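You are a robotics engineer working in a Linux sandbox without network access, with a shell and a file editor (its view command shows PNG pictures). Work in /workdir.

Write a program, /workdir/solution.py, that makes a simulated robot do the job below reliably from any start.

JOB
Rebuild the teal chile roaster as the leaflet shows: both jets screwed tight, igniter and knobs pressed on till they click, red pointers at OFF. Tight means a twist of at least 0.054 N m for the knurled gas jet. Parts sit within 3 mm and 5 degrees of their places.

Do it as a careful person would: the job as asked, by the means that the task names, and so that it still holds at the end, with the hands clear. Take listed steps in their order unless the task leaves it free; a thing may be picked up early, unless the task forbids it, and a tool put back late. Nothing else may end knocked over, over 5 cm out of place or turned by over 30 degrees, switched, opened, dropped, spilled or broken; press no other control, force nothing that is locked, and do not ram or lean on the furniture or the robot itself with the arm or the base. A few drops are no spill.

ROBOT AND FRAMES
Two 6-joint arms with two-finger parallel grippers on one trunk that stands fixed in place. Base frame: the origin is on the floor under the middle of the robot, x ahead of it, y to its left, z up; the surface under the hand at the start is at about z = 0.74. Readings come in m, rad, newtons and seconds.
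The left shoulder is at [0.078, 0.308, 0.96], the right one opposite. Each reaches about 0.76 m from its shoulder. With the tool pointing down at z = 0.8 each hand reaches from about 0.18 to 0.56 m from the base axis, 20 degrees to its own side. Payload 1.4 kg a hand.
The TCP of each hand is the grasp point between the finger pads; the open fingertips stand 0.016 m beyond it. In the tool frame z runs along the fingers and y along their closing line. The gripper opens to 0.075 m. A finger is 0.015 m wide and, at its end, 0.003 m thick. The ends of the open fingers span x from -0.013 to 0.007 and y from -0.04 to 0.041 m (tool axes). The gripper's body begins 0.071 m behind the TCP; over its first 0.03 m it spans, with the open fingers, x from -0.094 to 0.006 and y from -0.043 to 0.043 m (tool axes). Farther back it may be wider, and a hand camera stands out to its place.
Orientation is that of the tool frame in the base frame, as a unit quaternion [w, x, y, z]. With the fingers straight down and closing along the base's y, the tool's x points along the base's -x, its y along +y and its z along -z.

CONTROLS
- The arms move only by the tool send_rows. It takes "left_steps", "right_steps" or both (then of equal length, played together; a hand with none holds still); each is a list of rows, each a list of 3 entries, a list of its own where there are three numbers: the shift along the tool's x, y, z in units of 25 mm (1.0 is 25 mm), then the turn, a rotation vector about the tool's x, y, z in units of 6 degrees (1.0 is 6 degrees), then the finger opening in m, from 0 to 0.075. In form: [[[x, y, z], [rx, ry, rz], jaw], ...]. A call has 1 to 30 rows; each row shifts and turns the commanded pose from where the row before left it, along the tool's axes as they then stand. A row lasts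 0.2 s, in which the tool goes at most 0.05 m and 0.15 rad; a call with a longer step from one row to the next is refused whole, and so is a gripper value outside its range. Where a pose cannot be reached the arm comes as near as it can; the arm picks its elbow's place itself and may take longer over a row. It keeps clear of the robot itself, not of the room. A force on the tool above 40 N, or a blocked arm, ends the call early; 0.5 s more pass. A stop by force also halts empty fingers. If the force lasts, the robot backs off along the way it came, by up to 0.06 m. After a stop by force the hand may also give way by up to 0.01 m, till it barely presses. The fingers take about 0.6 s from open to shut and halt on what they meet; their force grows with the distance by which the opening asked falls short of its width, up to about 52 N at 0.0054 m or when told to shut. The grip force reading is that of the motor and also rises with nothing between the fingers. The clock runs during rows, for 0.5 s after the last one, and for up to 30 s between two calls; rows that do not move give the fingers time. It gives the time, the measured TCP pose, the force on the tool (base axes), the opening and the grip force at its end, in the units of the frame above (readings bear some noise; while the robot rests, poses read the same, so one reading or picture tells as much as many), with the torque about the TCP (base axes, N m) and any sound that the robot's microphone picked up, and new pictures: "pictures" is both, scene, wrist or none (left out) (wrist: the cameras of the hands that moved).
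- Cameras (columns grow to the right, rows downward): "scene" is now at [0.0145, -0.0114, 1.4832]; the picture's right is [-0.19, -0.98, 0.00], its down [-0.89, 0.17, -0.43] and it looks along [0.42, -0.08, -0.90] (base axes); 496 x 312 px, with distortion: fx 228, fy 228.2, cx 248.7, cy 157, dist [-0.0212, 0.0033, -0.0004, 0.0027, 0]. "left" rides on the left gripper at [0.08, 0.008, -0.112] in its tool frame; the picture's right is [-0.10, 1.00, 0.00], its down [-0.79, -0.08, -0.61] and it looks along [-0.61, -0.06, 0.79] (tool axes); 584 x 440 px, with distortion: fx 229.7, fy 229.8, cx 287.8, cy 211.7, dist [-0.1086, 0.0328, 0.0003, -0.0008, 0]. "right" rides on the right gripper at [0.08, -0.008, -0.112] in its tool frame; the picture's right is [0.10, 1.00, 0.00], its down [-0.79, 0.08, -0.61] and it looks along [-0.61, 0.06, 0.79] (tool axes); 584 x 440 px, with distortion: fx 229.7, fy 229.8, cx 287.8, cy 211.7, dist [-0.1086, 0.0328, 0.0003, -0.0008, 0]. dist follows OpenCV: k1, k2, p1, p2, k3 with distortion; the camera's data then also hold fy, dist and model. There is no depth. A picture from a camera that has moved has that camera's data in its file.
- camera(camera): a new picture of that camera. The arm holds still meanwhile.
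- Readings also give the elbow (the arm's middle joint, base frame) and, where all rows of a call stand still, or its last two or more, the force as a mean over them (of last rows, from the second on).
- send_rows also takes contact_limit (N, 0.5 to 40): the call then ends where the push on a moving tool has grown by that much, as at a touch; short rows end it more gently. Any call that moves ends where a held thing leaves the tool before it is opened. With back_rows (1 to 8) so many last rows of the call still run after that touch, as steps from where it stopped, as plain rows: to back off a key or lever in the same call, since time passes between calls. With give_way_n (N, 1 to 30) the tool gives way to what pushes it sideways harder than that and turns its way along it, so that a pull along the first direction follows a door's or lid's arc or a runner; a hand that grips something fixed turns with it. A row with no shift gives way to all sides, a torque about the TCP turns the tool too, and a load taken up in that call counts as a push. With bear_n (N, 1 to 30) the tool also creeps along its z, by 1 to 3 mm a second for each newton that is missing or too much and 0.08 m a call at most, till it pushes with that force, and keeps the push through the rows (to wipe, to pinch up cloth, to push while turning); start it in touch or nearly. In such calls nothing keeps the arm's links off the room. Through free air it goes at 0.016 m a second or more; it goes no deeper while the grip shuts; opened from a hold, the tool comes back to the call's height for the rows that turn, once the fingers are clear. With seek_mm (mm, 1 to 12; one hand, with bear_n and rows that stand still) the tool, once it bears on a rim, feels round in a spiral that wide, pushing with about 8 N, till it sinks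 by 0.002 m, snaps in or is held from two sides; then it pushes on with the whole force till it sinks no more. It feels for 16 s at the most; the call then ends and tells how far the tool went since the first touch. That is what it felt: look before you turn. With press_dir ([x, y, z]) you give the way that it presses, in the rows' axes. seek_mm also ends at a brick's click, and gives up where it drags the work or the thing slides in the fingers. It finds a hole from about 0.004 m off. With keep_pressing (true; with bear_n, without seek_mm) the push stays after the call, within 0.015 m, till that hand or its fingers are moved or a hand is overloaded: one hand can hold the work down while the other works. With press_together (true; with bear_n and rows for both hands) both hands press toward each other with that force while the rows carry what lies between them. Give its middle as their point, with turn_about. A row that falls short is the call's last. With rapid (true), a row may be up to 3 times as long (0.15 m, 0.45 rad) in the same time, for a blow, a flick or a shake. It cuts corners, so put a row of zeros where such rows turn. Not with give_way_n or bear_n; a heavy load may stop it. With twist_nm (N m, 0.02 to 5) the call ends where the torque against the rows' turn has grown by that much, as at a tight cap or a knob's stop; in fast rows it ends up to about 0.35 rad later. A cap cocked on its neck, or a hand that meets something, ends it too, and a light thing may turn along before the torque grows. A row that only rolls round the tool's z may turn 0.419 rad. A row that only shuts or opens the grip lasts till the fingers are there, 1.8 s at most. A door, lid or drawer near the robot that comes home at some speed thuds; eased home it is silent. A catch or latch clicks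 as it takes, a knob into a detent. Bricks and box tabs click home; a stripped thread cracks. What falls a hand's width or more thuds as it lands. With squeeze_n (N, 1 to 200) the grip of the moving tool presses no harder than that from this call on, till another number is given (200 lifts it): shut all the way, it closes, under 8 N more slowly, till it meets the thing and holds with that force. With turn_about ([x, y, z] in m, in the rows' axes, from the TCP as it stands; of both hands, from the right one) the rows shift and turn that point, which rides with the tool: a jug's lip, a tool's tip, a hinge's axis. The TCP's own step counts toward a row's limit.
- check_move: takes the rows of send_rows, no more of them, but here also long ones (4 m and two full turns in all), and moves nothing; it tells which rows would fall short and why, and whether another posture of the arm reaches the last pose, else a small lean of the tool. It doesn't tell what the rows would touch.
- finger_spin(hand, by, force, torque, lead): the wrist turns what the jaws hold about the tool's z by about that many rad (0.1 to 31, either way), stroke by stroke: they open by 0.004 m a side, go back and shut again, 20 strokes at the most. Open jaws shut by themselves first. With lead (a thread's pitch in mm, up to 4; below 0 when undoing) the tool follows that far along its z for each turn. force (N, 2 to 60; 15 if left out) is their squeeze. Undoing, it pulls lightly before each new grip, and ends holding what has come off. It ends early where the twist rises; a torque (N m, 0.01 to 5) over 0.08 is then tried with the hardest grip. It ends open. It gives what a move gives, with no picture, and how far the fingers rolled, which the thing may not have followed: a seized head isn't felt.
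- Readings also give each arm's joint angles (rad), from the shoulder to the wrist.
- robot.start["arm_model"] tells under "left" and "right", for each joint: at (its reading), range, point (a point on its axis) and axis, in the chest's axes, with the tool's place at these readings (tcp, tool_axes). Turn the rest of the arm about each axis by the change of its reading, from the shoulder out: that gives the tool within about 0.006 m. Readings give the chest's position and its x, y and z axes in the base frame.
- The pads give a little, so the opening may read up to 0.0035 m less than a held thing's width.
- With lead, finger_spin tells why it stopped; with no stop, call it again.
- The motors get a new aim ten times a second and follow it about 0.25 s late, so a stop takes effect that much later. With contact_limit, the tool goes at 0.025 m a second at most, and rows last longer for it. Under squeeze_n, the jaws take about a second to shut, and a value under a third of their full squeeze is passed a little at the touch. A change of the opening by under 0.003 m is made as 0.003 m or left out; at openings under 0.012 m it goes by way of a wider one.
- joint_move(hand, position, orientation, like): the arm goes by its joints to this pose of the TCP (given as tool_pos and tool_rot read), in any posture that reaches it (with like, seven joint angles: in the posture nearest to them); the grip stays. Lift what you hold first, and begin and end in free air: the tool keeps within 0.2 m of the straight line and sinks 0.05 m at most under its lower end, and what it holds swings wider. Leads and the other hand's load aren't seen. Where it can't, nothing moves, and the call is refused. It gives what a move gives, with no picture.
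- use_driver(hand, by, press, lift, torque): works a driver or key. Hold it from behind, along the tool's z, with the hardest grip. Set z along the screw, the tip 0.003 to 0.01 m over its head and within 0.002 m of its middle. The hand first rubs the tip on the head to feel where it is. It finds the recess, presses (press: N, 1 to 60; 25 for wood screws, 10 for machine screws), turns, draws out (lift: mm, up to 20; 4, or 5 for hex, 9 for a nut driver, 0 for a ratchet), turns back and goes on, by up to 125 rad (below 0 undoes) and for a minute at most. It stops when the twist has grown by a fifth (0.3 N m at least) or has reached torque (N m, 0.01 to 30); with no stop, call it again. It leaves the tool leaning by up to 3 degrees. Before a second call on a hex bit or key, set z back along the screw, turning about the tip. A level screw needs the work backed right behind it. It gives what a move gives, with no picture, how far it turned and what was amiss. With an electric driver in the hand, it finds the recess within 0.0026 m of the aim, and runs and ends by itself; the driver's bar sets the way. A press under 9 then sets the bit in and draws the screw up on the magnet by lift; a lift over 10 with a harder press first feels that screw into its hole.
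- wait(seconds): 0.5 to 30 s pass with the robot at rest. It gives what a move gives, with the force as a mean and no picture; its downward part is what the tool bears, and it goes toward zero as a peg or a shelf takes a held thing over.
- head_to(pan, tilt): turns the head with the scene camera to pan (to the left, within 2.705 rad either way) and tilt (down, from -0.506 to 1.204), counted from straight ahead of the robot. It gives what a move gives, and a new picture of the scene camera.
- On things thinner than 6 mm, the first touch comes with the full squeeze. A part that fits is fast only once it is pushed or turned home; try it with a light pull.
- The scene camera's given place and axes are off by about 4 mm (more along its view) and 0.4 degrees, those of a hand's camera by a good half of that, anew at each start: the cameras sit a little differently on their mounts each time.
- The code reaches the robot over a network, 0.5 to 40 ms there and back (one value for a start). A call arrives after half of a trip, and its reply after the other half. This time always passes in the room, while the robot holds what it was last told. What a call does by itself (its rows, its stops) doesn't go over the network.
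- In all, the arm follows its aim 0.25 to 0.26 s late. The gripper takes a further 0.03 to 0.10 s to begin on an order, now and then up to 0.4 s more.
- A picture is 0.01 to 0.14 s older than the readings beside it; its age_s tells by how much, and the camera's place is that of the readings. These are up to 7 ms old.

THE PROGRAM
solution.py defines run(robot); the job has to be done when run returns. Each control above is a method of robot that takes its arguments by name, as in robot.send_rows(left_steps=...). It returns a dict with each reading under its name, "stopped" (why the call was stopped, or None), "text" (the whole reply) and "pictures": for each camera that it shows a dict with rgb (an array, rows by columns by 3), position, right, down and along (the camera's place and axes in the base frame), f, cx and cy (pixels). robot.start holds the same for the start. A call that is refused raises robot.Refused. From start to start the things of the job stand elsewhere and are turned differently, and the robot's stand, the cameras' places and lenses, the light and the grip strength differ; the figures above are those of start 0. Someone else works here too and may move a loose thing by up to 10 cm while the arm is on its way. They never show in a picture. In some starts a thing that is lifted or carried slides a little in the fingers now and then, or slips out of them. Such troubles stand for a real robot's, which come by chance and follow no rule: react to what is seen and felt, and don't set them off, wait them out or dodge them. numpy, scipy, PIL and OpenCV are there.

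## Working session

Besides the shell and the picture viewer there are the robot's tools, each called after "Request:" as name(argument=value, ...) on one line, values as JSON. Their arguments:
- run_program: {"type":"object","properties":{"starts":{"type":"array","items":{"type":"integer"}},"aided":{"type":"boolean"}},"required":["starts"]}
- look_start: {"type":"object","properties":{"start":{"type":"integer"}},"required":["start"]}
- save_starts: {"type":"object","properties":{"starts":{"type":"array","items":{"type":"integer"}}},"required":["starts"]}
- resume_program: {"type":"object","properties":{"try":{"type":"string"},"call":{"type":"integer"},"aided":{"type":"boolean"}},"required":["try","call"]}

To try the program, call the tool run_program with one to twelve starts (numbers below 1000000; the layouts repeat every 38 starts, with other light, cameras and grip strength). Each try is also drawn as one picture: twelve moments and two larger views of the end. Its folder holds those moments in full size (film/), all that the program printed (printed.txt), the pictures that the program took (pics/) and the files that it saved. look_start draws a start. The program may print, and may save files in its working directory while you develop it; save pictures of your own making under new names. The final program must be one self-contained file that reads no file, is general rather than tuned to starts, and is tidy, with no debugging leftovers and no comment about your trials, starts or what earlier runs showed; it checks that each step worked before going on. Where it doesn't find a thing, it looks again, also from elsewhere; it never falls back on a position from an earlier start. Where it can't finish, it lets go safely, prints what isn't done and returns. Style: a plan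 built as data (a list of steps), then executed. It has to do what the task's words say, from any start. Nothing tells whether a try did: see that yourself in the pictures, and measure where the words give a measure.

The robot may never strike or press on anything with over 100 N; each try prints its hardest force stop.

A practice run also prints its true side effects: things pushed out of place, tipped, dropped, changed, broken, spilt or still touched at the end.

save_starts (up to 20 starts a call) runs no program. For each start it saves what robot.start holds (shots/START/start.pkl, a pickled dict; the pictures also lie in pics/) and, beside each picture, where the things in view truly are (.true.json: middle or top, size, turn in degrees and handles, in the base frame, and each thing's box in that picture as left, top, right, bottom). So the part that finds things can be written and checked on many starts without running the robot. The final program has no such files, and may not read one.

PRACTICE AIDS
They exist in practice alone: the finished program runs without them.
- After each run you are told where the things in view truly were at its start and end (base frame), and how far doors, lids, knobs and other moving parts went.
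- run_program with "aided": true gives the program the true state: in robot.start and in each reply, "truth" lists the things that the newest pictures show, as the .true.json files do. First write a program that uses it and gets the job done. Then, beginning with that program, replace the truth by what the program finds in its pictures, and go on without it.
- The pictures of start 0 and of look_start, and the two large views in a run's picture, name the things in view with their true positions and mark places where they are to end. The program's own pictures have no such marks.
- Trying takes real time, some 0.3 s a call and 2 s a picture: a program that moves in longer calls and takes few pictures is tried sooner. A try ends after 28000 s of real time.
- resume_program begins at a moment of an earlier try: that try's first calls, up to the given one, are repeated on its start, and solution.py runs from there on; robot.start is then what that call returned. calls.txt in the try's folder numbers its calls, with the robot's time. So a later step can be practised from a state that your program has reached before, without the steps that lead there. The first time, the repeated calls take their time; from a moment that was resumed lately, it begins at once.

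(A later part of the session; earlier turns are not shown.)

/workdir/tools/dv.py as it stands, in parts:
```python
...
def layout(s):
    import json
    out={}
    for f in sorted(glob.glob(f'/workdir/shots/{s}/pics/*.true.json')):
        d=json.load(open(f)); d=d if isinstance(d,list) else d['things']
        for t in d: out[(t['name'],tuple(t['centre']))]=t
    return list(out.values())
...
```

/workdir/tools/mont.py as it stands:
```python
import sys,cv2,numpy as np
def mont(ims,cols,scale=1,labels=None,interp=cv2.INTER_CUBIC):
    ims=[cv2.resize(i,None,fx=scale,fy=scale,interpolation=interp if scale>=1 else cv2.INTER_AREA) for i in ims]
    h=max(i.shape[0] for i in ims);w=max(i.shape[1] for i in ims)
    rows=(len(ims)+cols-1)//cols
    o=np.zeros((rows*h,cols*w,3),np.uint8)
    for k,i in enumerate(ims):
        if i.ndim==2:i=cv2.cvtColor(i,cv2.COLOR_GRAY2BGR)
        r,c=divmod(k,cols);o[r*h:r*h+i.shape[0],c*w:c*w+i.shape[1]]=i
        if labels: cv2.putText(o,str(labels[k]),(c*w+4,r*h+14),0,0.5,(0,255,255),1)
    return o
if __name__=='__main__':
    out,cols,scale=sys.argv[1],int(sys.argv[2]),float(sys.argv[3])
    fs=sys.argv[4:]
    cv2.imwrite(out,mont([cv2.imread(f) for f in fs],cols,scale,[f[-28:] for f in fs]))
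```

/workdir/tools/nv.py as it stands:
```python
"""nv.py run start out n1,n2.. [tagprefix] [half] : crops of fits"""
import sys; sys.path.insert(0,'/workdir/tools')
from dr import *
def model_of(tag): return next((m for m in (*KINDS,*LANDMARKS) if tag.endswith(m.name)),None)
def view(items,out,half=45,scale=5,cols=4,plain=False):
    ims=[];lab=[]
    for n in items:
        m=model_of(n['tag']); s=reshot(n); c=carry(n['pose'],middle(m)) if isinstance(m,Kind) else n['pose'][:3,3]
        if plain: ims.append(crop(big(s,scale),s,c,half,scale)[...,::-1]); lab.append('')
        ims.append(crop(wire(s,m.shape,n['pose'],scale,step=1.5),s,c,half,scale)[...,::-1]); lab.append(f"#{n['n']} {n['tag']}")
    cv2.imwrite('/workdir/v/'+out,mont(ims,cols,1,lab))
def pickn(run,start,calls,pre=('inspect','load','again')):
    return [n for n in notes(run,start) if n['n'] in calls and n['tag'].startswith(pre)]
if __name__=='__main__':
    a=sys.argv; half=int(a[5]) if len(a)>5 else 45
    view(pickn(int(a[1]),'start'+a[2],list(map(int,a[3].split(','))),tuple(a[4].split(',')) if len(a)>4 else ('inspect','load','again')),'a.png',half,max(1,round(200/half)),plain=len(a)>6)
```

View /workdir/v/a.png

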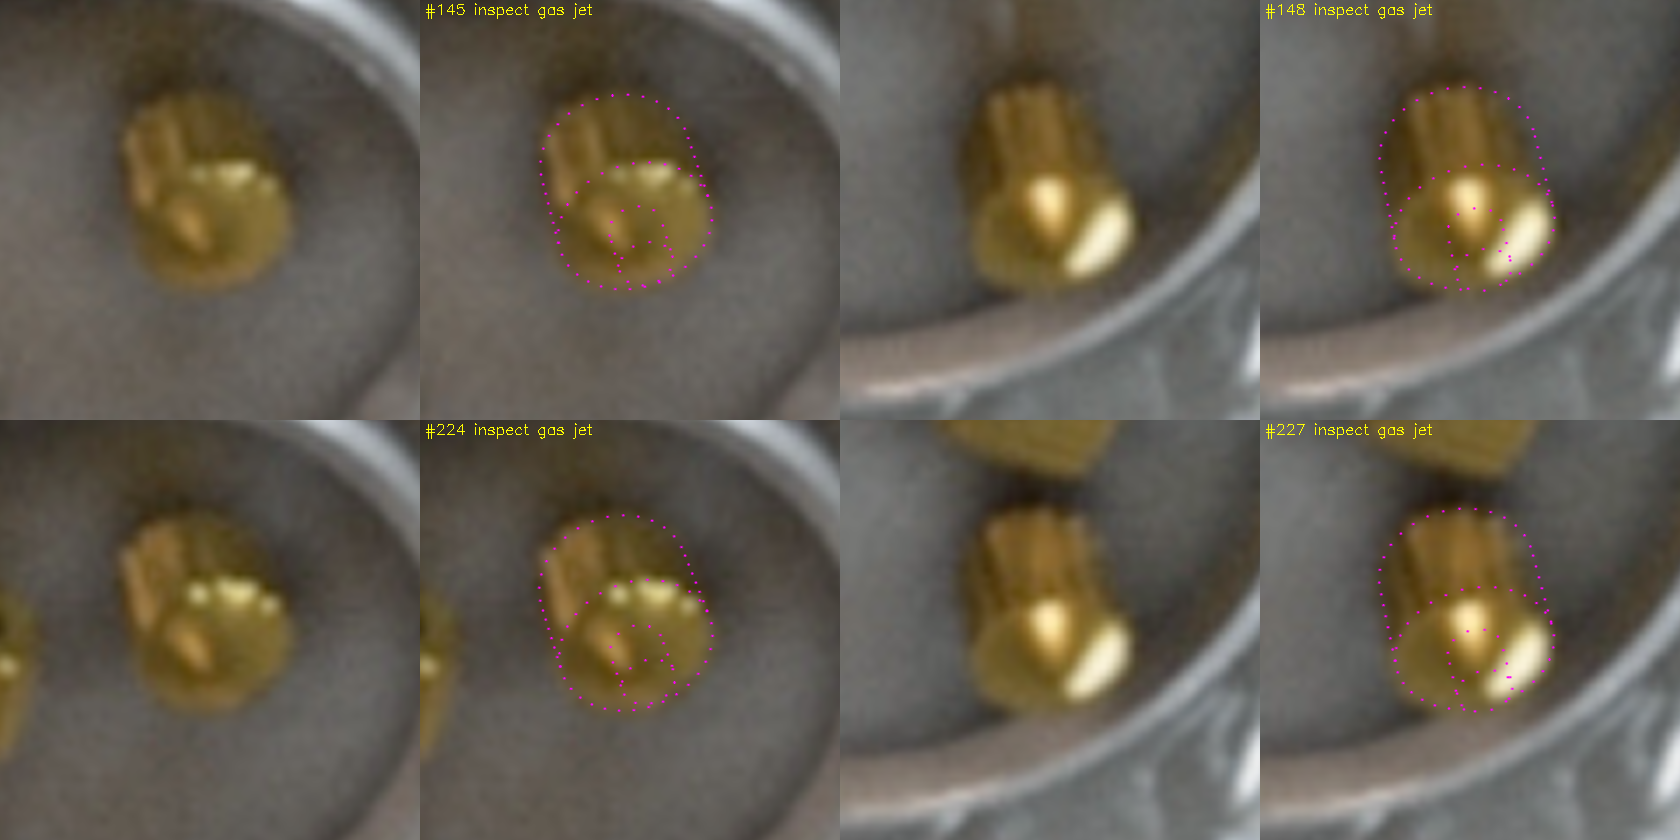

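```bash
cd /workdir; python tools/lg.py 37 11 1 503 700 | grep -v sight| cut -c1-170 | head -70
```

```text
##### 037_start11
#503 ===== seat_part set the burner body over the jets real 1220 cpu 55
#503 route 15.04 left (646.1 226.0 746.0 | yaw -1.0 tilt 0.0) (639.3 227.3 788.4 | yaw -11.0 tilt 40.0)
#506 again burner body s0.97 n190 | err [-3.5 4.7 -0.1] tilt 0 dyaw 0.6
#513 gripped 28.70 28.60 (-0.6 -0.7 -1.9 | -0.0 -0.2 0.1)
#517 load burner body s0.68 n268 (0.7 0.3 -0.2 | 0.1 -0.2 0.3) | err [-3.4 1.9 0.3] rel [-0.3 0.7 0.3] true [ 2.2 -2.2 26.5] tilt 1 dyaw 0.7
#521 poised (-0.3 0.7 20.9 | 0.0 0.1 0.0) [0. 0.] w28.7 bend 1.76
#523 lowered (-2.5 1.2 -0.5 | 0.3 0.3 -0.1) -0.51 w28.7 bend 1.80
#529 inspect burner body s0.79 n178 | err [-1.3 3.4 1.6] rel [1.7 2.3 1.6] true [-1. 0.5 0.5] tilt 0 dyaw 0.7
#532 inspect burner body s0.80 n180 | err [-1.1 0.8 -1.1] rel [ 2.1 -0.3 -1.1] true [-1. 0.5 0.5] tilt 0 dyaw -1.7
#532 confirm [ 1.1 0.3 -0.6] 0.14 -1.95
#532 ===== seat_part set on the large flame ring real 1286 cpu 57
#532 route 11.84 left (628.5 354.5 746.0 | yaw -0.0 tilt 0.0) (600.9 316.6 768.6 | yaw -30.0 tilt 30.0)
#535 again large flame ring s0.93 n174 | err [-3.1 5.4 -0.8] tilt 0
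#539 gripped 19.90 19.20 (-1.2 0.9 -1.0 | 0.2 0.3 0.3)
#543 load large flame ring s0.94 n296 (-1.5 -0.6 0.7 | 0.3 -0.2 0.8) | err [-3.1 2.1 1.5] rel [-0. 0.8 1.5] true [ 1.4 -4.3 41.4] tilt 1
#545 poised (0.1 0.4 9.1 | -0.0 -0.1 0.1) [0. 0.] w19.9 bend 1.58
#547 lowered (-0.7 0.7 -0.1 | 0.1 0.3 -0.1) -0.14 w19.9 bend 1.59
#553 inspect large flame ring s0.88 n228 | err [-1. 1.9 -0.1] rel [ 2.2 0.6 -0.1] true [-0.9 -0.5 24.4] tilt 0
#556 inspect large flame ring s0.76 n226 | err [-1.1 1.6 -0.4] rel [ 2. 0.3 -0.4] true [-0.9 -0.5 24.4] tilt 0
#556 confirm [ 1.1 -0.2 -0.1] 0.51 -0.09
#556 ===== seat_part set on the large flame cover real 1338 cpu 58
#556 route 0.00 left (451.6 375.8 746.0 | yaw -0.4 tilt 0.0) (413.2 352.3 765.0 | yaw 0.0 tilt 0.0)
#559 again large flame cover s0.83 n266 | err [-3.1 5.2 -1.3] tilt 0
#563 gripped 30.20 30.20 (0.9 -0.0 1.2 | 0.7 -0.4 0.1)
#567 load large flame cover s0.50 n288 (-6.1 -1.2 1.7 | 0.5 0.4 0.8) | err [-0.7 1.7 0.3] rel [2.4 0.5 0.3] true [-8.9 -1. 47. ] tilt 2
#569 poised (0.1 0.3 9.6 | -0.1 -0.2 -0.1) [0. 0.] w30.2 bend 1.50
#571 lowered (-0.7 -1.2 -0.9 | 0.0 0.2 -0.2) -0.95 w30.2 bend 1.51
#577 inspect large flame cover s0.74 n258 | err [-1.4 0.8 -2.4] rel [ 1.8 -0.5 -2.4] true [-2. 0.5 32. ] tilt 0
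#580 inspect large flame cover s0.84 n267 | err [-1.5 1.2 -1.9] rel [ 1.7 -0.3 -1.9] true [-2. 0.5 32. ] tilt 0
#580 confirm [-0.3 0. -1.9] 0.61 -0.26
#580 ===== seat_part set on the small flame ring real 1392 cpu 59
#580 route 4.04 left (528.7 186.9 746.0 | yaw 0.0 tilt 0.0) (528.7 188.4 766.0 | yaw 0.0 tilt 0.0)
#583 again small flame ring s0.89 n110 | err [-2.3 3.8 0.1] tilt 0
#588 gripped 35.20 35.80 (0.1 0.4 0.3 | -0.2 -0.1 0.1)
#593 load small flame ring s0.77 n100 (0.4 0.5 -0.1 | 0.0 -2.6 0.1) | err [-0.2 1.4 1.4] rel [ 3.3 -0.2 1.4] true [-1.8 -1.5 54.2] tilt 0
#595 poised (-0.0 -0.2 12.3 | -0.0 -0.2 0.0) [0. 0.] w35.2 bend 1.27
#597 lowered (2.4 -1.0 1.5 | -0.4 -0.3 -0.1) 1.49 w35.2 bend 1.29
#603 inspect small flame ring s0.78 n93 | err [-1.8 3.6 2.9] rel [1.5 1.9 2.9] true [-1. 0.5 36.2] tilt 0
#606 inspect small flame ring s0.76 n91 | err [-1.1 1.9 0.9] rel [2.3 0.2 0.9] true [-1. 0.5 36.2] tilt 0
#606 confirm [1.6 0.4 1.2] 4.19 0.32
#606 TROUBLE the small flame ring does not sit right
#608 route 3.77 left (358.1 -11.4 837.2 | yaw 116.5 tilt 4.2) (356.2 -11.2 857.1 | yaw 26.1 tilt 4.2)
#612 again small flame ring s0.69 n111 | err [1.5 3.3 6.6] rel [4.8 1.8 6.6] true [-1. 0.5 36.2] tilt 0
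#618 gripped 36.90 35.80 (1.2 0.1 2.6 | -0.1 -0.2 0.3)
#622 load small flame ring s0.77 n114 (-0.0 -0.0 0.2 | 0.6 1.1 -0.0) | err [0.9 4. 6.2] rel [4.2 2.4 6.2] true [-5.8 -1.8 49.2] tilt 0
#626 poised (1.5 1.5 12.0 | 0.2 -0.1 0.0) [0. 0.] w36.9 bend 1.16
#628 lowered (2.2 0.2 5.3 | -0.0 -0.7 0.0) 5.33 w36.9 bend 1.19
#630 load small flame ring s0.79 n112 (0.4 -0.1 0.3 | -0.2 1.8 0.1) | err [0.7 3.4 5.8] rel [4.1 1.9 5.8] true [-5.9 -0.8 46.2] tilt 1
#634 poised (-2.2 -1.3 13.5 | 0.2 0.2 0.1) [-1.6 -1.2] w36.9 bend 1.14
#636 lowered (-1.1 -0.8 11.7 | -0.2 -0.7 0.5) 11.70 w36.9 bend 1.17
#638 load small flame ring s0.84 n113 (-0.1 0.1 0.1 | 0.5 0.3 -0.1) | err [1. 4. 5.8] rel [4.5 2.5 5.8] true [-5.8 -1.8 47.2] tilt 3
#642 poised (1.8 1.9 12.4 | 0.1 -0.3 0.2) [1.6 1.2] w36.9 bend 1.17
#644 lowered (4.2 1.8 5.4 | 0.1 -0.5 0.2) 5.38 w36.9 bend 1.18
#650 inspect small flame ring s0.82 n94 | err [-2.4 5.3 5. ] rel [0.9 3.5 5. ] true [-1. 0.5 36.2] tilt 0
#653 inspect small flame ring s0.75 n91 | err [-1.5 2.2 1.2] rel [2.1 0.5 1.2] true [-1. 0.5 36.2] tilt 0
#653 confirm [1.7 0.8 1.5] 6.47 0.63
#653 TROUBLE the small flame ring does not sit right
#655 route 3.81 left (358.1 -11.1 837.5 | yaw 116.7 tilt 6.5) (356.2 -11.3 857.5 | yaw 19.4 tilt 6.5)
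#658 again small flame ring s0.81 n108 | err [-1.1 5.1 6.8] rel [2.3 3.7 6.8] true [-1. 0.5 36.2] tilt 0
#663 gripped 36.70 35.80 (0.6 -1.3 1.6 | -0.0 -0.3 -0.2)
#667 load small flame ring s0.76 n107 (-0.1 0.6 0.5 | 0.3 1.9 0.1) | err [2. 2.2 6.7] rel [5.6 0.9 6.7] true [-6.8 -1.9 48.2] tilt 0
#671 poised (0.0 -1.2 13.8 | -0.2 -0.3 0.0) [0. 0.] w36.7 bend 1.23
#673 lowered (0.9 -0.4 12.1 | -0.4 -0.9 0.1) 12.13 w36.7 bend 1.25
#675 load small flame ring s0.74 n106 (-0.2 0.2 0.2 | -0.5 0.4 0.0) | err [1.9 1.9 6.7] rel [5.5 0.6 6.7] true [-10. -0.1 47.2] tilt 2
#679 poised (-0.2 -0.6 13.7 | -0.3 -0.2 0.3) [-1.8 -0.8] w36.7 bend 1.22
#681 lowered (-0.8 -1.6 11.9 | -0.3 -1.1 0.0) 11.93 w36.7 bend 1.24
#683 load small flame ring s0.80 n106 (-0.3 -0.3 0.5 | 0.3 0.2 -0.1) | err [2.1 2.3 5.5] rel [5.6 0.9 5.5] true [-9. -0. 45.2] tilt 2
#687 poised (1.8 0.8 12.2 | -0.0 -0.0 -0.1) [1.9 0.7] w36.7 bend 1.22
#689 lowered (2.5 -0.8 5.4 | -0.3 -0.3 -0.2) 5.41 w36.7 bend 1.24
```

```bash
cd /workdir; python tools/lg.py 37 0 1 724 860 | grep -v sight| cut -c1-170 | head -70
```

```text
##### 037_start0
#724 inspect large flame cover s0.89 n297 | err [ 1.8 4.1 -1.8] rel [ 2.3 0.1 -1.8] true [-3.7 -2. 32. ] tilt 0
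#724 confirm [-1.4 -2. -1.8] 0.63 -0.08
#724 ===== seat_part set on the small flame ring real 1619 cpu 61
#724 route 10.19 left (574.2 154.1 746.0 | yaw -0.1 tilt 0.0) (570.4 155.1 767.2 | yaw -15.1 tilt 25.0)
#727 again small flame ring s0.86 n107 | err [-0.2 5.3 0. ] tilt 0
#733 gripped 35.50 35.80 (-0.3 0.4 2.7 | -0.0 -0.1 -0.0)
#737 load small flame ring s0.76 n85 (0.8 -0.1 0.1 | -0.4 -1.0 0.3) | err [1.6 5.7 1.1] rel [2. 1.6 1.1] true [-0.7 -1.7 54.2] tilt 1
#741 poised (-1.0 -0.3 12.1 | -0.1 -0.3 0.4) [0. 0.] w35.5 bend 1.19
#743 lowered (-0.8 0.5 0.6 | -0.1 0.1 -0.1) 0.59 w35.5 bend 1.21
#749 inspect small flame ring s0.90 n94 | err [0.4 7.4 3.6] rel [0.8 3.2 3.6] true [-1.7 -1.8 36.2] tilt 0
#752 inspect small flame ring s0.79 n91 | err [0.8 5.5 1.4] rel [1.3 1.3 1.4] true [-1.7 -1.8 36.2] tilt 0
#752 confirm [-0. -0.9 1.7] 3.90 0.06
#752 ===== seat_part set on the small flame cover real 1671 cpu 62
#752 route 4.64 left (402.5 235.8 740.0 | yaw 0.1 tilt 0.0) (405.1 235.8 759.2 | yaw 0.1 tilt 5.0)
#755 again small flame cover s0.85 n92 | err [-1.3 6.6 -1.2] tilt 0
#761 gripped 42.90 42.60 (1.2 -0.2 0.1 | 0.0 -0.3 0.2)
#765 load small flame cover s0.70 n90 (0.5 -0.5 0.1 | 0.5 0.5 0.1) | err [1.7 5. 0.1] rel [2.3 0.7 0.1] true [-1.7 -1.8 63.2] tilt 0
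#769 poised (-0.9 -0.4 10.9 | 0.0 0.2 -0.1) [0. 0.] w42.9 bend 0.96
#771 lowered (0.4 0.3 0.7 | -0.1 -0.3 -0.1) 0.70 w42.9 bend 0.99
#777 inspect small flame cover s0.44 n83 | err [ 2.7 -1.2 -0.6] rel [ 3.9 -5.3 -0.6] true [-1.8 -0.8 45.2] tilt 0
#780 inspect small flame cover s0.37 n83 | err [0.8 1.9 2.5] rel [ 1.7 -2.5 2.5] true [-1.8 -0.8 45.2] tilt 0
#780 confirm [ 1.8 -6. 1.1] 2.91 -0.11
#780 TROUBLE the small flame cover does not sit right
#782 route 0.44 right (362.4 -61.0 844.6 | yaw -156.3 tilt 2.9) (363.7 -62.9 863.5 | yaw -12.2 tilt 2.9)
#786 again small flame cover s0.61 n90 | err [ 1.7 0.2 -1.7] rel [ 2.9 -3.9 -1.7] true [-1.8 -0.8 45.2] tilt 0
#792 gripped 42.50 42.60 (-0.2 -0.5 0.5 | -0.2 -0.0 0.1)
#796 load small flame cover s0.75 n79 (1.3 0.1 1.2 | 0.3 7.8 -0.1) | err [ 2.1 7.1 -2.1] rel [ 2.7 3.3 -2.1] true [-3.6 -3. 63.2] tilt 0
#800 poised (-0.9 -0.3 11.2 | -0.1 -0.1 0.1) [0. 0.] w42.5 bend 1.37
#802 lowered (0.1 -0.6 6.0 | 0.1 -0.2 -0.1) 6.04 w42.5 bend 1.38
#804 load small flame cover s0.61 n88 (2.8 0.0 -0.4 | 0.1 -5.0 -0.0) | err [ 2. 4.5 -1.4] rel [ 2.9 0.7 -1.4] true [-2.4 -4.9 65.2] tilt 8
#808 poised (0.4 2.8 11.5 | 0.0 0.1 0.2) [0.1 2. ] w42.5 bend 1.24
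#810 lowered (1.1 3.0 5.2 | 0.6 -0.4 -0.0) 5.18 w42.5 bend 1.28
#812 load small flame cover s0.67 n92 (0.2 -0.0 -0.5 | -0.0 -1.4 -0.0) | err [ 2.1 3.8 -0.9] rel [ 3. 0.1 -0.9] true [-1.8 -0.8 62.2] tilt 3
#816 poised (0.3 -2.0 10.9 | -0.0 0.4 -0.0) [-0.1 -2. ] w42.5 bend 1.23
#818 lowered (-0.4 -1.7 -0.1 | 0.0 0.2 -0.0) -0.11 w42.5 bend 1.27
#824 inspect small flame cover s0.61 n83 | err [ 3.6 -0.4 -1.2] rel [ 4.8 -3.7 -1.2] true [-2.6 -2.9 45.2] tilt 0
#827 inspect small flame cover s0.40 n86 | err [ 1.6 -2.9 4.4] rel [ 3. -6.1 4.4] true [-2.6 -2.9 45.2] tilt 0
#827 confirm [ 0.2 -8.9 6.1] 3.50 0.04
#827 TROUBLE the small flame cover does not sit right
#829 route 0.52 right (360.4 -64.7 849.6 | yaw -6.2 tilt 3.5) (362.8 -65.5 868.5 | yaw -55.2 tilt 3.5)
#832 again small flame cover s0.64 n92 | err [-2.2 -0.2 9.1] rel [-1. -3.6 9.1] true [-2.6 -2.9 45.2] tilt 0
#832 TROUBLE the small flame cover is not where it was
#834 route 4.11 right (355.0 -62.2 854.5 | yaw -6.0 tilt 19.2) (359.9 -62.4 874.1 | yaw -59.1 tilt 4.9)
#837 again small flame cover s0.47 n87 | err [-3.6 0.6 7.9] rel [-2.3 -3. 7.9] true [-2.6 -2.9 45.2] tilt 0
#842 gripped 0.00 42.60 (2.5 -7.9 2.6 | -1.0 -0.4 -0.6)
#842 TROUBLE the fingers did not close on the part
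#845 route 3.72 right (353.4 -60.1 853.6 | yaw -8.3 tilt 24.8) (359.3 -63.3 871.4 | yaw 167.3 tilt 24.8)
#848 again small flame cover s0.57 n101 | err [ 4.8 -1.1 12. ] rel [ 6.3 -3.6 12. ] true [-3. 1.1 45.2] tilt 0
#854 gripped 0.00 42.60 (5.8 3.4 2.8 | 0.9 -1.0 0.3)
#854 TROUBLE the fingers did not close on the part
#854 ===== stand_back real 1873 cpu 67
#855 end real 1878 cpu 68
```

```bash
cd /workdir; python tools/nv.py 37 11 583,593,603,606,612,658 inspect,load,again 50 plain
```

```text
(no output)
```

View /workdir/v/a.png

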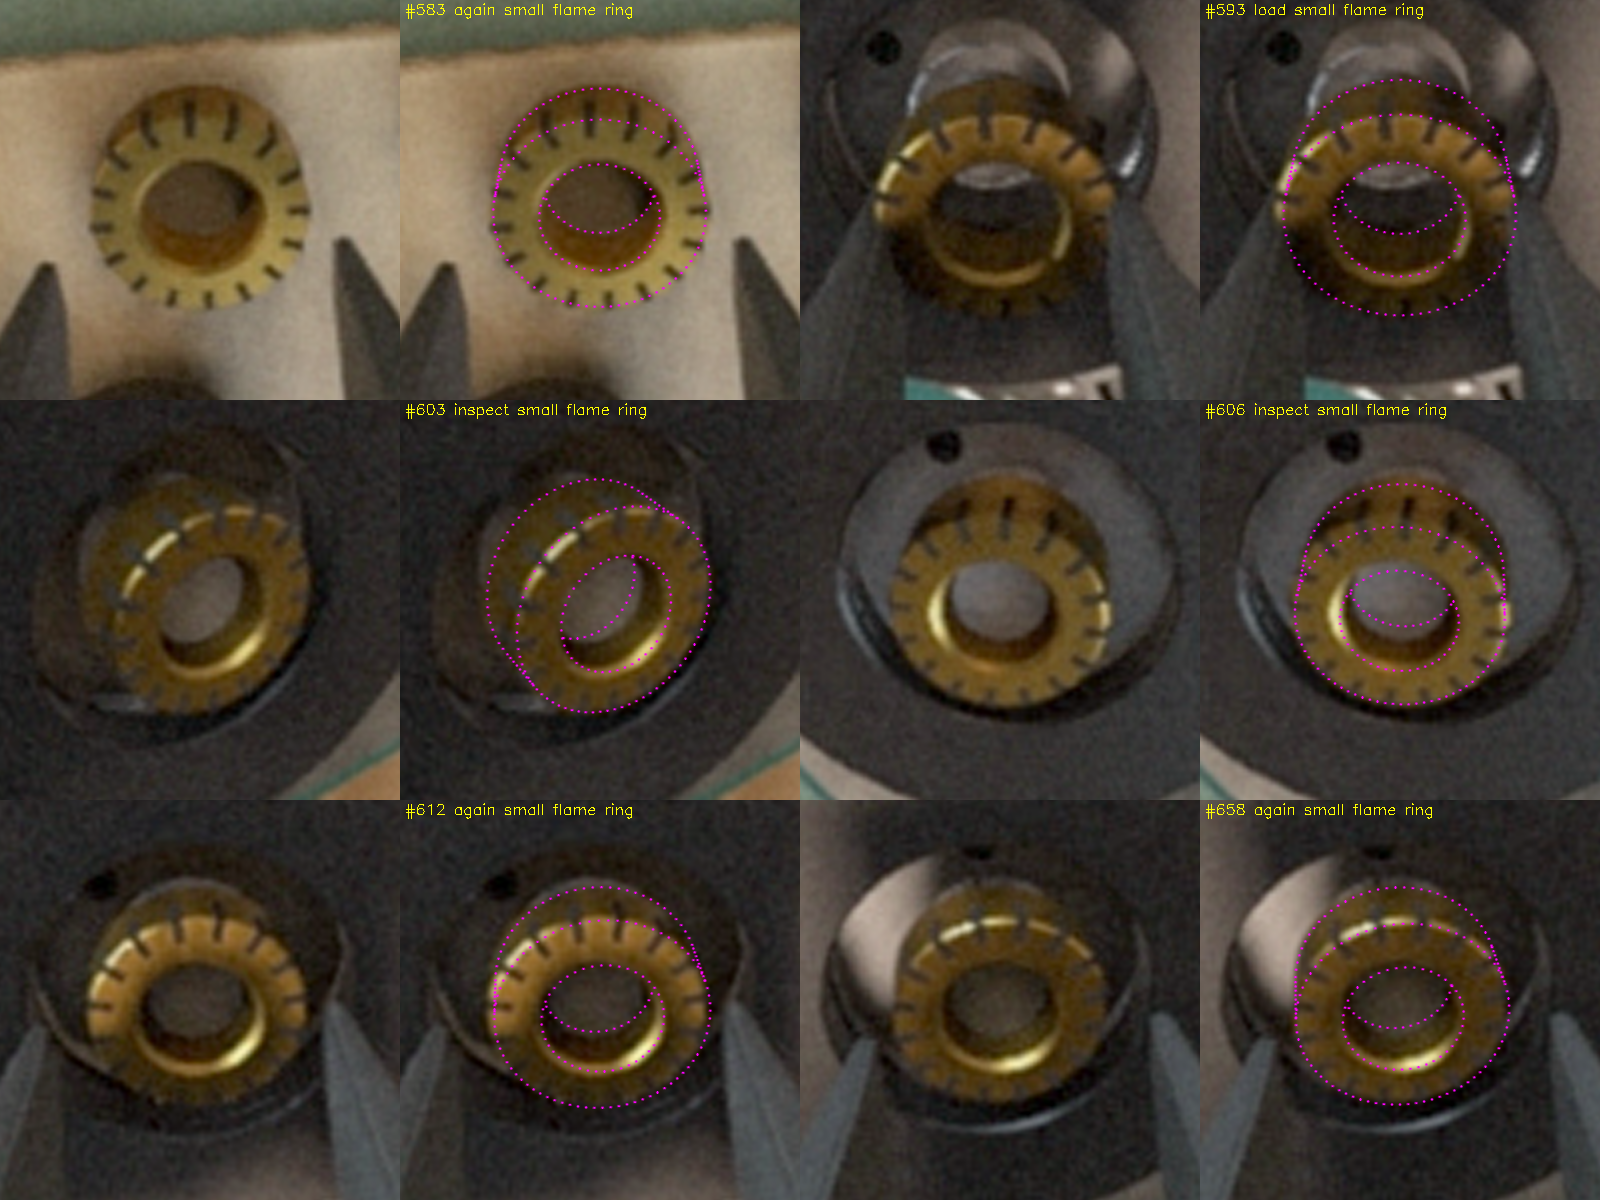

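```bash
cd /workdir; cat tools/dims.py; python - <<'E'
import sys; sys.path.insert(0,'/workdir/tools')
from dv import *
seen={}
for t in layout(0): seen[t['name']]=t
for t in seen.values(): print(t['name'],t['size'],t.get('foot_top_z'),[k for k in t if k not in('name','centre','size','yaw','tilt','foot_top_z','box')])
E
ls start0 start0/pics; cat runs/037_start9/printed.txt | head; ls runs/037_start9
```

```text
import sys; sys.path.insert(0,'/workdir/tools')
from dv import *
SET=set32()
def sup(p): return [plate(BLACK,[(-p[0],0),(p[0],0),(p[0],p[2]),(-p[0],p[2])],p[1]),plate(BLACK,[(p[0],48),(20.5,58),(20.5,p[2]),(p[0],p[2])],p[3]),plate(BLACK,[(20.5,58),(p[4],p[5]),(p[4],p[2]),(20.5,p[2])],p[3]),plate(BLACK,[(-p[0],p[2]),(p[6],p[2]),(p[6],77),(-p[0],77)],p[7])]
M={'large flame ring':(lambda p:[Tube(BRASS,56,0,p[1],p[0])],[36,14]),
 'large flame cover':(lambda p:[Tube(BLACK,60,p[0],12,p[1]),Tube(BLACK,p[2],0,p[0],p[3])],[6,30,35,31]),
 'small flame ring':(lambda p:[Tube(BRASS,18.5,0,p[1],p[0])],[10.3,14]),
 'small flame cover':(lambda p:[Tube(BLACK,22,p[0],p[1]),Tube(BLACK,9.5,0,p[0])],[6,14]),
 'gas knob':(lambda p:[Tube(WHITE,19.5,0,p[0]),box(WHITE,(-p[1],p[1]),(-p[2],p[2]),(p[0],p[6])),box(RED,(p[3],p[4]),(-p[5],p[5]),(p[6],p[6]+.3))],[12,17.5,5.5,2,15,1.8,27.5]),
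 'burner body':(lambda p:[Tube(METAL,p[0],0,p[1]),Tube(METAL,56,p[1],p[2]),Tube(METAL,35,24,28,31),Tube(METAL,14.5,24,37),Tube(METAL,9.5,37,43)]+[Tube(BLACK,p[3],p[2],p[2]+.3,pose=at(0,y*p[4],0)) for y in(1,-1)],[50,18,24,3.3,22.3]),
 'spark igniter':(lambda p:[Tube(BRASS,p[0],0,9),Tube(WHITE,p[1],9,p[2]),Tube(WHITE,p[3],p[2],p[4])],[2.4,5.8,29,3.5,32]),
 'knurled gas jet':(lambda p:[Tube(BRASS,7.3,0,p[0]),Tube(BRASS,p[1],p[0],p[2])],[9.5,3,15]),
 'pan support':(sup,[11.5,6.4,69,6.4,50.5,63,-2.5,8])}
M['large flame ring']=(lambda p:[Tube(BRASS,p[2],0,p[1],p[0])],[37,14,56])
M['small flame ring']=(lambda p:[Tube(BRASS,p[2],0,p[1],p[0])],[10.3,14,18.5])
M['small flame cover']=(lambda p:[Tube(BLACK,p[2],p[0],p[1]),Tube(BLACK,9.5,0,p[0])],[6,14,22])
M['large flame cover']=(lambda p:[Tube(BLACK,p[4],p[0],12,p[1]),Tube(BLACK,p[2],0,p[0],p[3])],[6,30,35,31,60])
M['gas knob']=(lambda p:[Tube(WHITE,p[7],0,p[0]),box(WHITE,(-p[1],p[1]),(-p[2],p[2]),(p[0],p[6])),box(RED,(p[3],p[4]),(-p[5],p[5]),(p[6],p[6]+.3))],[12,17.5,5.5,2,15,1.5,27.5,19.8])
M['knurled gas jet']=(lambda p:[Tube(BRASS,p[3],0,p[0]),Tube(BRASS,p[1],p[0],p[2])],[9.5,3,15,7.3])
M['roasting screen']=(lambda p:[Tube(METAL,p[0],0,p[1],p[2]),Tube(WOOD,p[3],p[4],p[5],pose=at(0,0,26)@ALONG_X)],[100,7,93,10,112,172])
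for name in sys.argv[1:]:
    name=[k for k in M if name in k][0]; mk,p=M[name]; p=np.array(p,float); C=[]
    for o in SET:
        if o['tag'] not in('close','survey') or o['score']>.9: continue
        for t in o['truth']:
            if t['name']==name and t['tilt'] in(0,90):
                T=part_pose(t); K=Kind(name,mk(p))
                if norm(T[:3,3]-o['cam'][:3,3])>(330 if 'screen' in name else 260): continue
                S=setshot(o)
                if not S.sees(T[None,:3,3]+[0,0,10])[0]: continue
                if name=='pan support' or name=='spark igniter' and t['tilt']==0: S.bodies.append(([box(WOOD,(-50,50),(-50,50),(0,762-T[2,3]))],T))
                sp=spread(.7,.7,.3 if t['tilt']==0 else 1,1)
                try: f=fit_edges(S,K,T,sp,(3,2,2))
                except Trouble: continue
                if f.score>0.4: C.append([S,T,sp])
    C=C[::max(1,len(C)//14)]
    def total(p,ret=False):
        K=Kind(name,mk(p)); tot=0; d=[]
        for S,T,sp in C:
            f=fit_edges(S,K,T,sp/4,(2,)); e=twist(f.pose,T); d.append(e[:3])
            _,_,_,off,w=K.measure(S,f.pose,2); tot+=(w*np.exp(-(off/0.7)**2)).mean()-0.02*(e[:3]**2).sum()
        return np.mean(d,0) if ret else tot/len(C)
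    best=total(p); print(name,len(C),'%.3f'%best)
    for h in(1,.5,.25):
        for i in range(len(p)):
            for sg in(1,-1):
                moved=False
                for _ in range(4):
                    q=p.copy(); q[i]+=sg*h; v=total(q)
                    if v>best+0.003: p,best,moved=q,v,True
                    else: break
                if moved: break
    print('   ',np.round(p,2).tolist(),'%.3f'%best,'mean shift',total(p,True),flush=True)
chile roaster [0.25, 0.296, 0.077] [0.74, 0.817] []
burner body [0.112, 0.112, 0.043] [0.746, 0.789] []
large flame ring [0.112, 0.112, 0.014] [0.746, 0.76] []
large flame cover [0.12, 0.12, 0.012] [0.746, 0.758] []
small flame ring [0.038, 0.036, 0.014] [0.746, 0.76] []
small flame cover [0.044, 0.044, 0.014] [0.74, 0.754] []
pan support [0.062, 0.008, 0.077] [0.746, 0.823] []
roasting screen [0.272, 0.2, 0.036] [0.74, 0.776] ['handles']
knurled gas jet [0.015, 0.015, 0.016] [0.762, 0.777] []
spark igniter [0.012, 0.012, 0.032] [0.753, 0.785] []
gas knob [0.04, 0.038, 0.028] [0.746, 0.774] []
start0:
pics

start0/pics:
000_left.json
000_left.png
000_right.json
000_right.png
000_scene.json
000_scene.png
Stopped, because the small flame ring does not sit right. Not done:
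- set on the small flame ring
- set on the small flame cover
- put in the back left pan support
- put in the back right pan support
- put in the front left pan support
- put in the front right pan support
- press on the left knob
- press on the right knob
- lay the screen on the supports
calls.txt
film
film.png
log.pkl
log.txt
notes.pkl
pics
printed.txt
solution.py
```

```bash
cd /workdir; python tools/nv.py 37 0 755,765,777,780,786,824,827,832 inspect,load,again 50 plain
```

```text
(no output)
```

View /workdir/v/a.png

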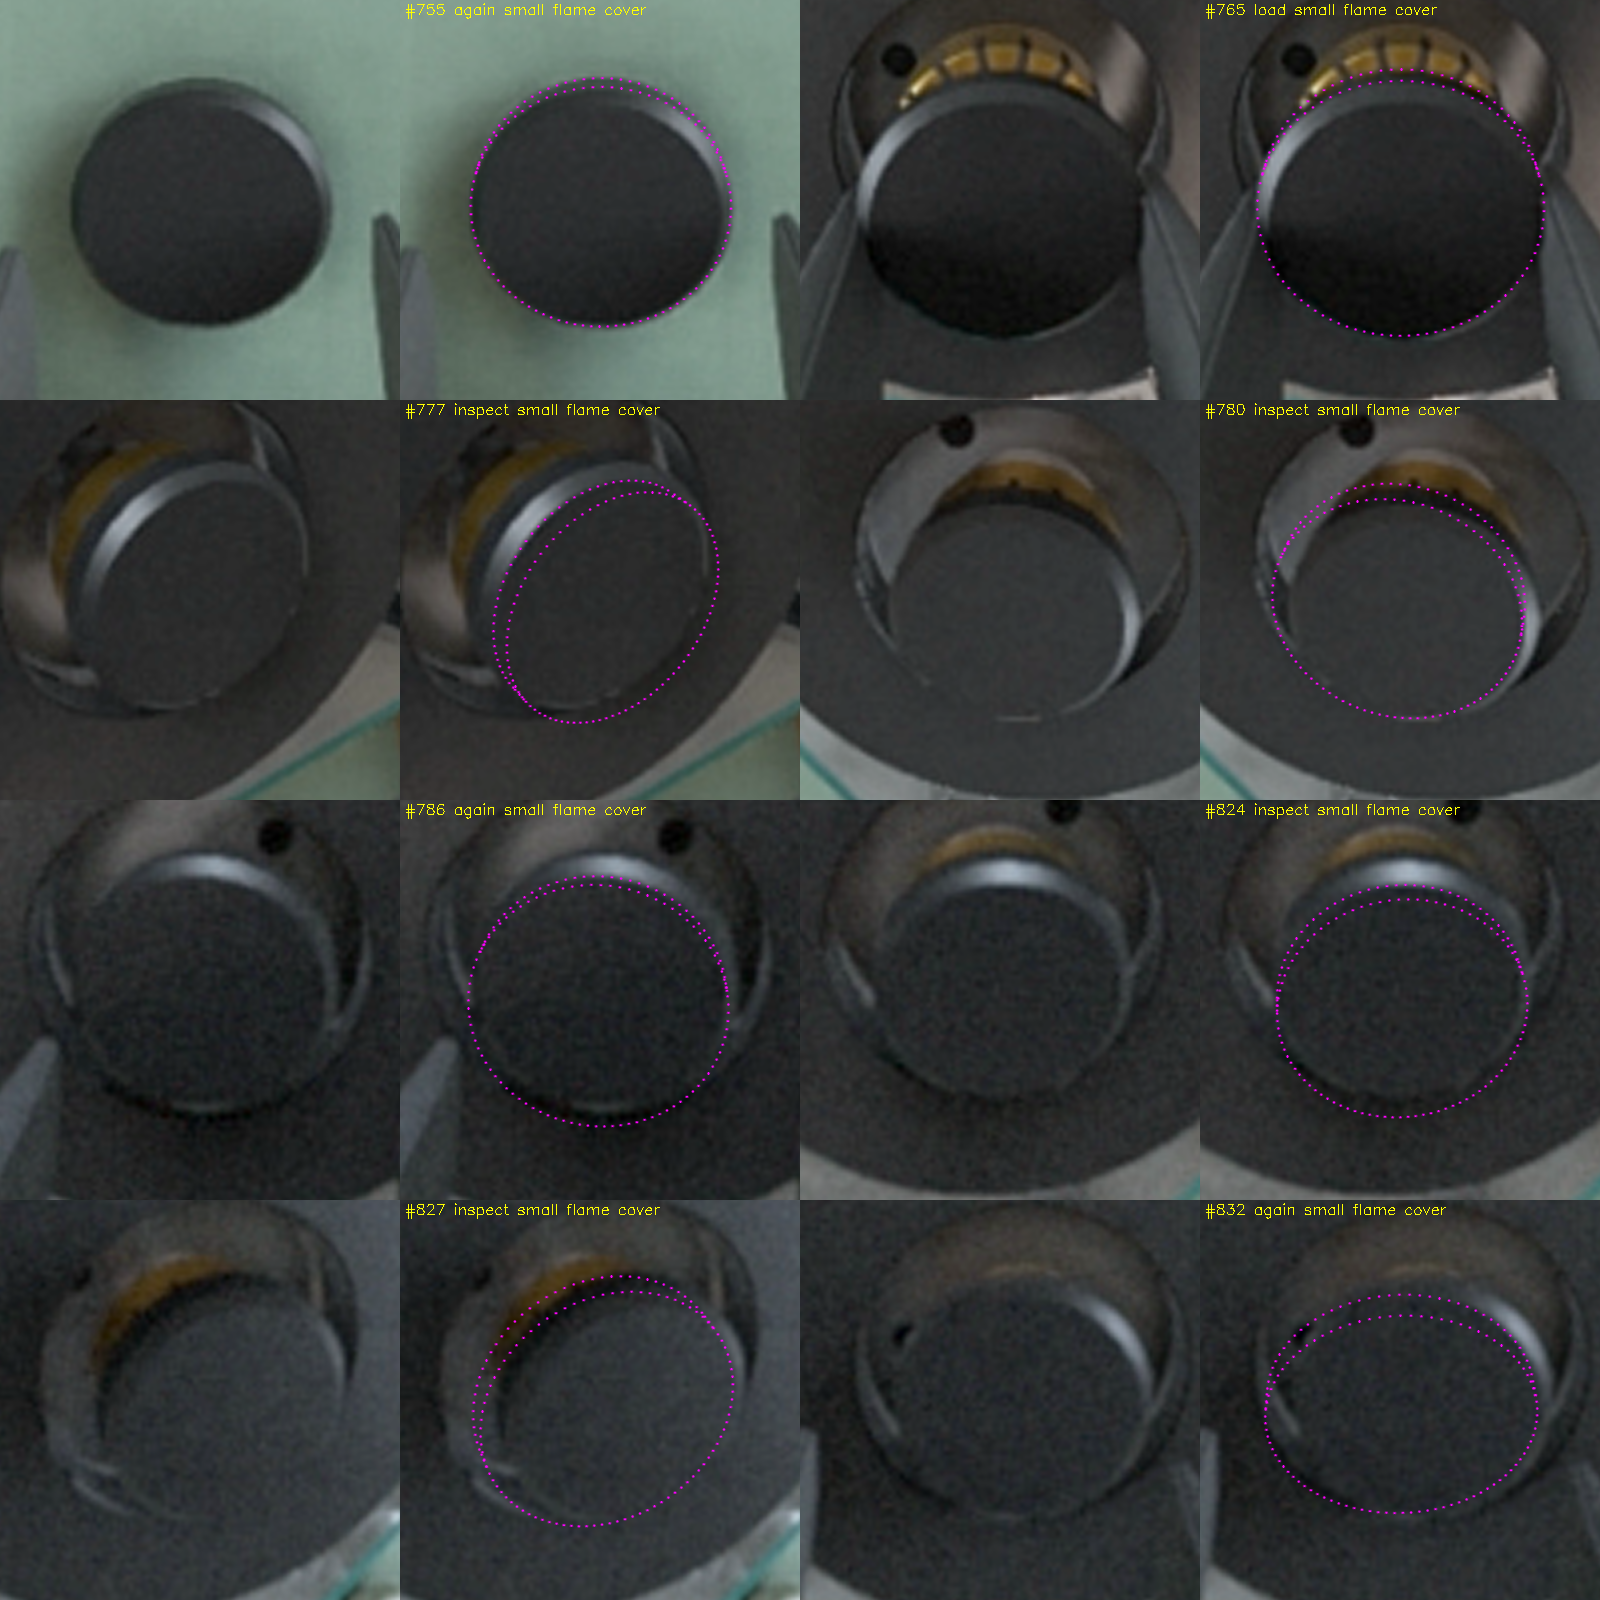

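```bash
cd /workdir; python tools/lg.py 37 10 2 389 460 | grep -v "stock" | cut -c1-170 | head -70
```

```text
##### 037_start10
#389 ===== seat_part press in the igniter real 859 cpu 23
#389 route 54.30 right (498.8 -264.6 746.0 | yaw 77.0 tilt 90.0) (501.0 -249.4 759.8 | yaw 71.4 tilt 6.7)
#392 sight stand s0.69 n268 (-0.6 -2.0 0.4 | -0.1 0.2 0.1) 2.27 
#392 again igniter (497.7 -264.8 746.2 | yaw 75.3 tilt 90.0) s0.90 n32 | err [ 1.7 -2.4 0.2] tilt 90
#398 reached (-4.1 10.2 16.2 | 2.9 1.3 -0.1)
#398 TROUBLE something is in the fingers' way
#400 route 51.55 right (497.7 -264.8 746.0 | yaw 75.3 tilt 90.0) (500.4 -249.7 759.8 | yaw 69.8 tilt 6.7)
#403 sight stand s0.54 n236 (1.9 -0.5 1.5 | 1.5 0.2 -0.8) 44.36 
#403 again igniter (502.3 -270.9 746.0 | yaw 76.0 tilt 90.0) s0.58 n58 | err [ 1.1 -6.3 -0. ] tilt 90
#409 reached (11.6 -1.8 0.6 | -0.4 -2.8 -0.0)
#410 gripped 0.00 31.50 (15.9 -1.4 -0.3 | -0.2 -3.9 -0.2)
#410 TROUBLE the fingers did not close on the part
#413 route 50.70 right (502.3 -270.9 746.0 | yaw 76.0 tilt 90.0) (508.7 -245.1 757.7 | yaw 0.0 tilt 0.0)
#416 sight roaster s0.49 n207 (0.0 2.0 -0.5 | -0.2 -0.2 -0.0) 3.37 | err (-1.3 -0.4 0.0 | 0.0 0.0 0.4)
#416 sight stand s0.67 n242 (5.1 -6.1 0.6 | -0.5 0.6 -1.4) 100.99 
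#416 again igniter (499.8 -266.9 745.8 | yaw 77.6 tilt 89.9) s0.76 n76 | err [ 3.2 -3.3 -0.2] tilt 90
#422 reached (3.5 -1.5 14.8 | -1.3 -0.8 -0.0)
#422 TROUBLE something is in the fingers' way
#424 route 63.24 right (499.8 -267.0 746.0 | yaw 77.6 tilt 90.0) (506.7 -251.7 757.7 | yaw -90.0 tilt 0.0)
#427 sight stand s0.70 n279 (-2.9 1.9 -2.7 | 0.2 0.3 0.3) 13.31 
#427 again igniter (499.2 -267.4 746.0 | yaw 75.9 tilt 90.0) s0.86 n35 | err [ 3.1 -3.9 -0. ] tilt 90
#433 reached (-5.6 1.6 12.8 | -0.1 1.2 -0.1)
#433 TROUBLE something is in the fingers' way
#435 route 58.04 right (499.2 -267.4 746.0 | yaw 75.9 tilt 90.0) (506.6 -252.4 757.7 | yaw -90.0 tilt 0.0)
#438 sight stand s0.70 n285 (1.6 -1.4 -4.4 | -0.1 -0.2 -0.0) 36.32 
#438 again igniter (499.3 -270.2 746.0 | yaw 77.1 tilt 90.0) s0.79 n29 | err [ 2.9 -6.6 -0. ] tilt 90
#444 reached (-4.3 1.0 9.7 | 0.1 1.6 -0.1)
#444 TROUBLE something is in the fingers' way
#444 ===== stand_back real 1011 cpu 49
#445 end real 1015 cpu 49
```

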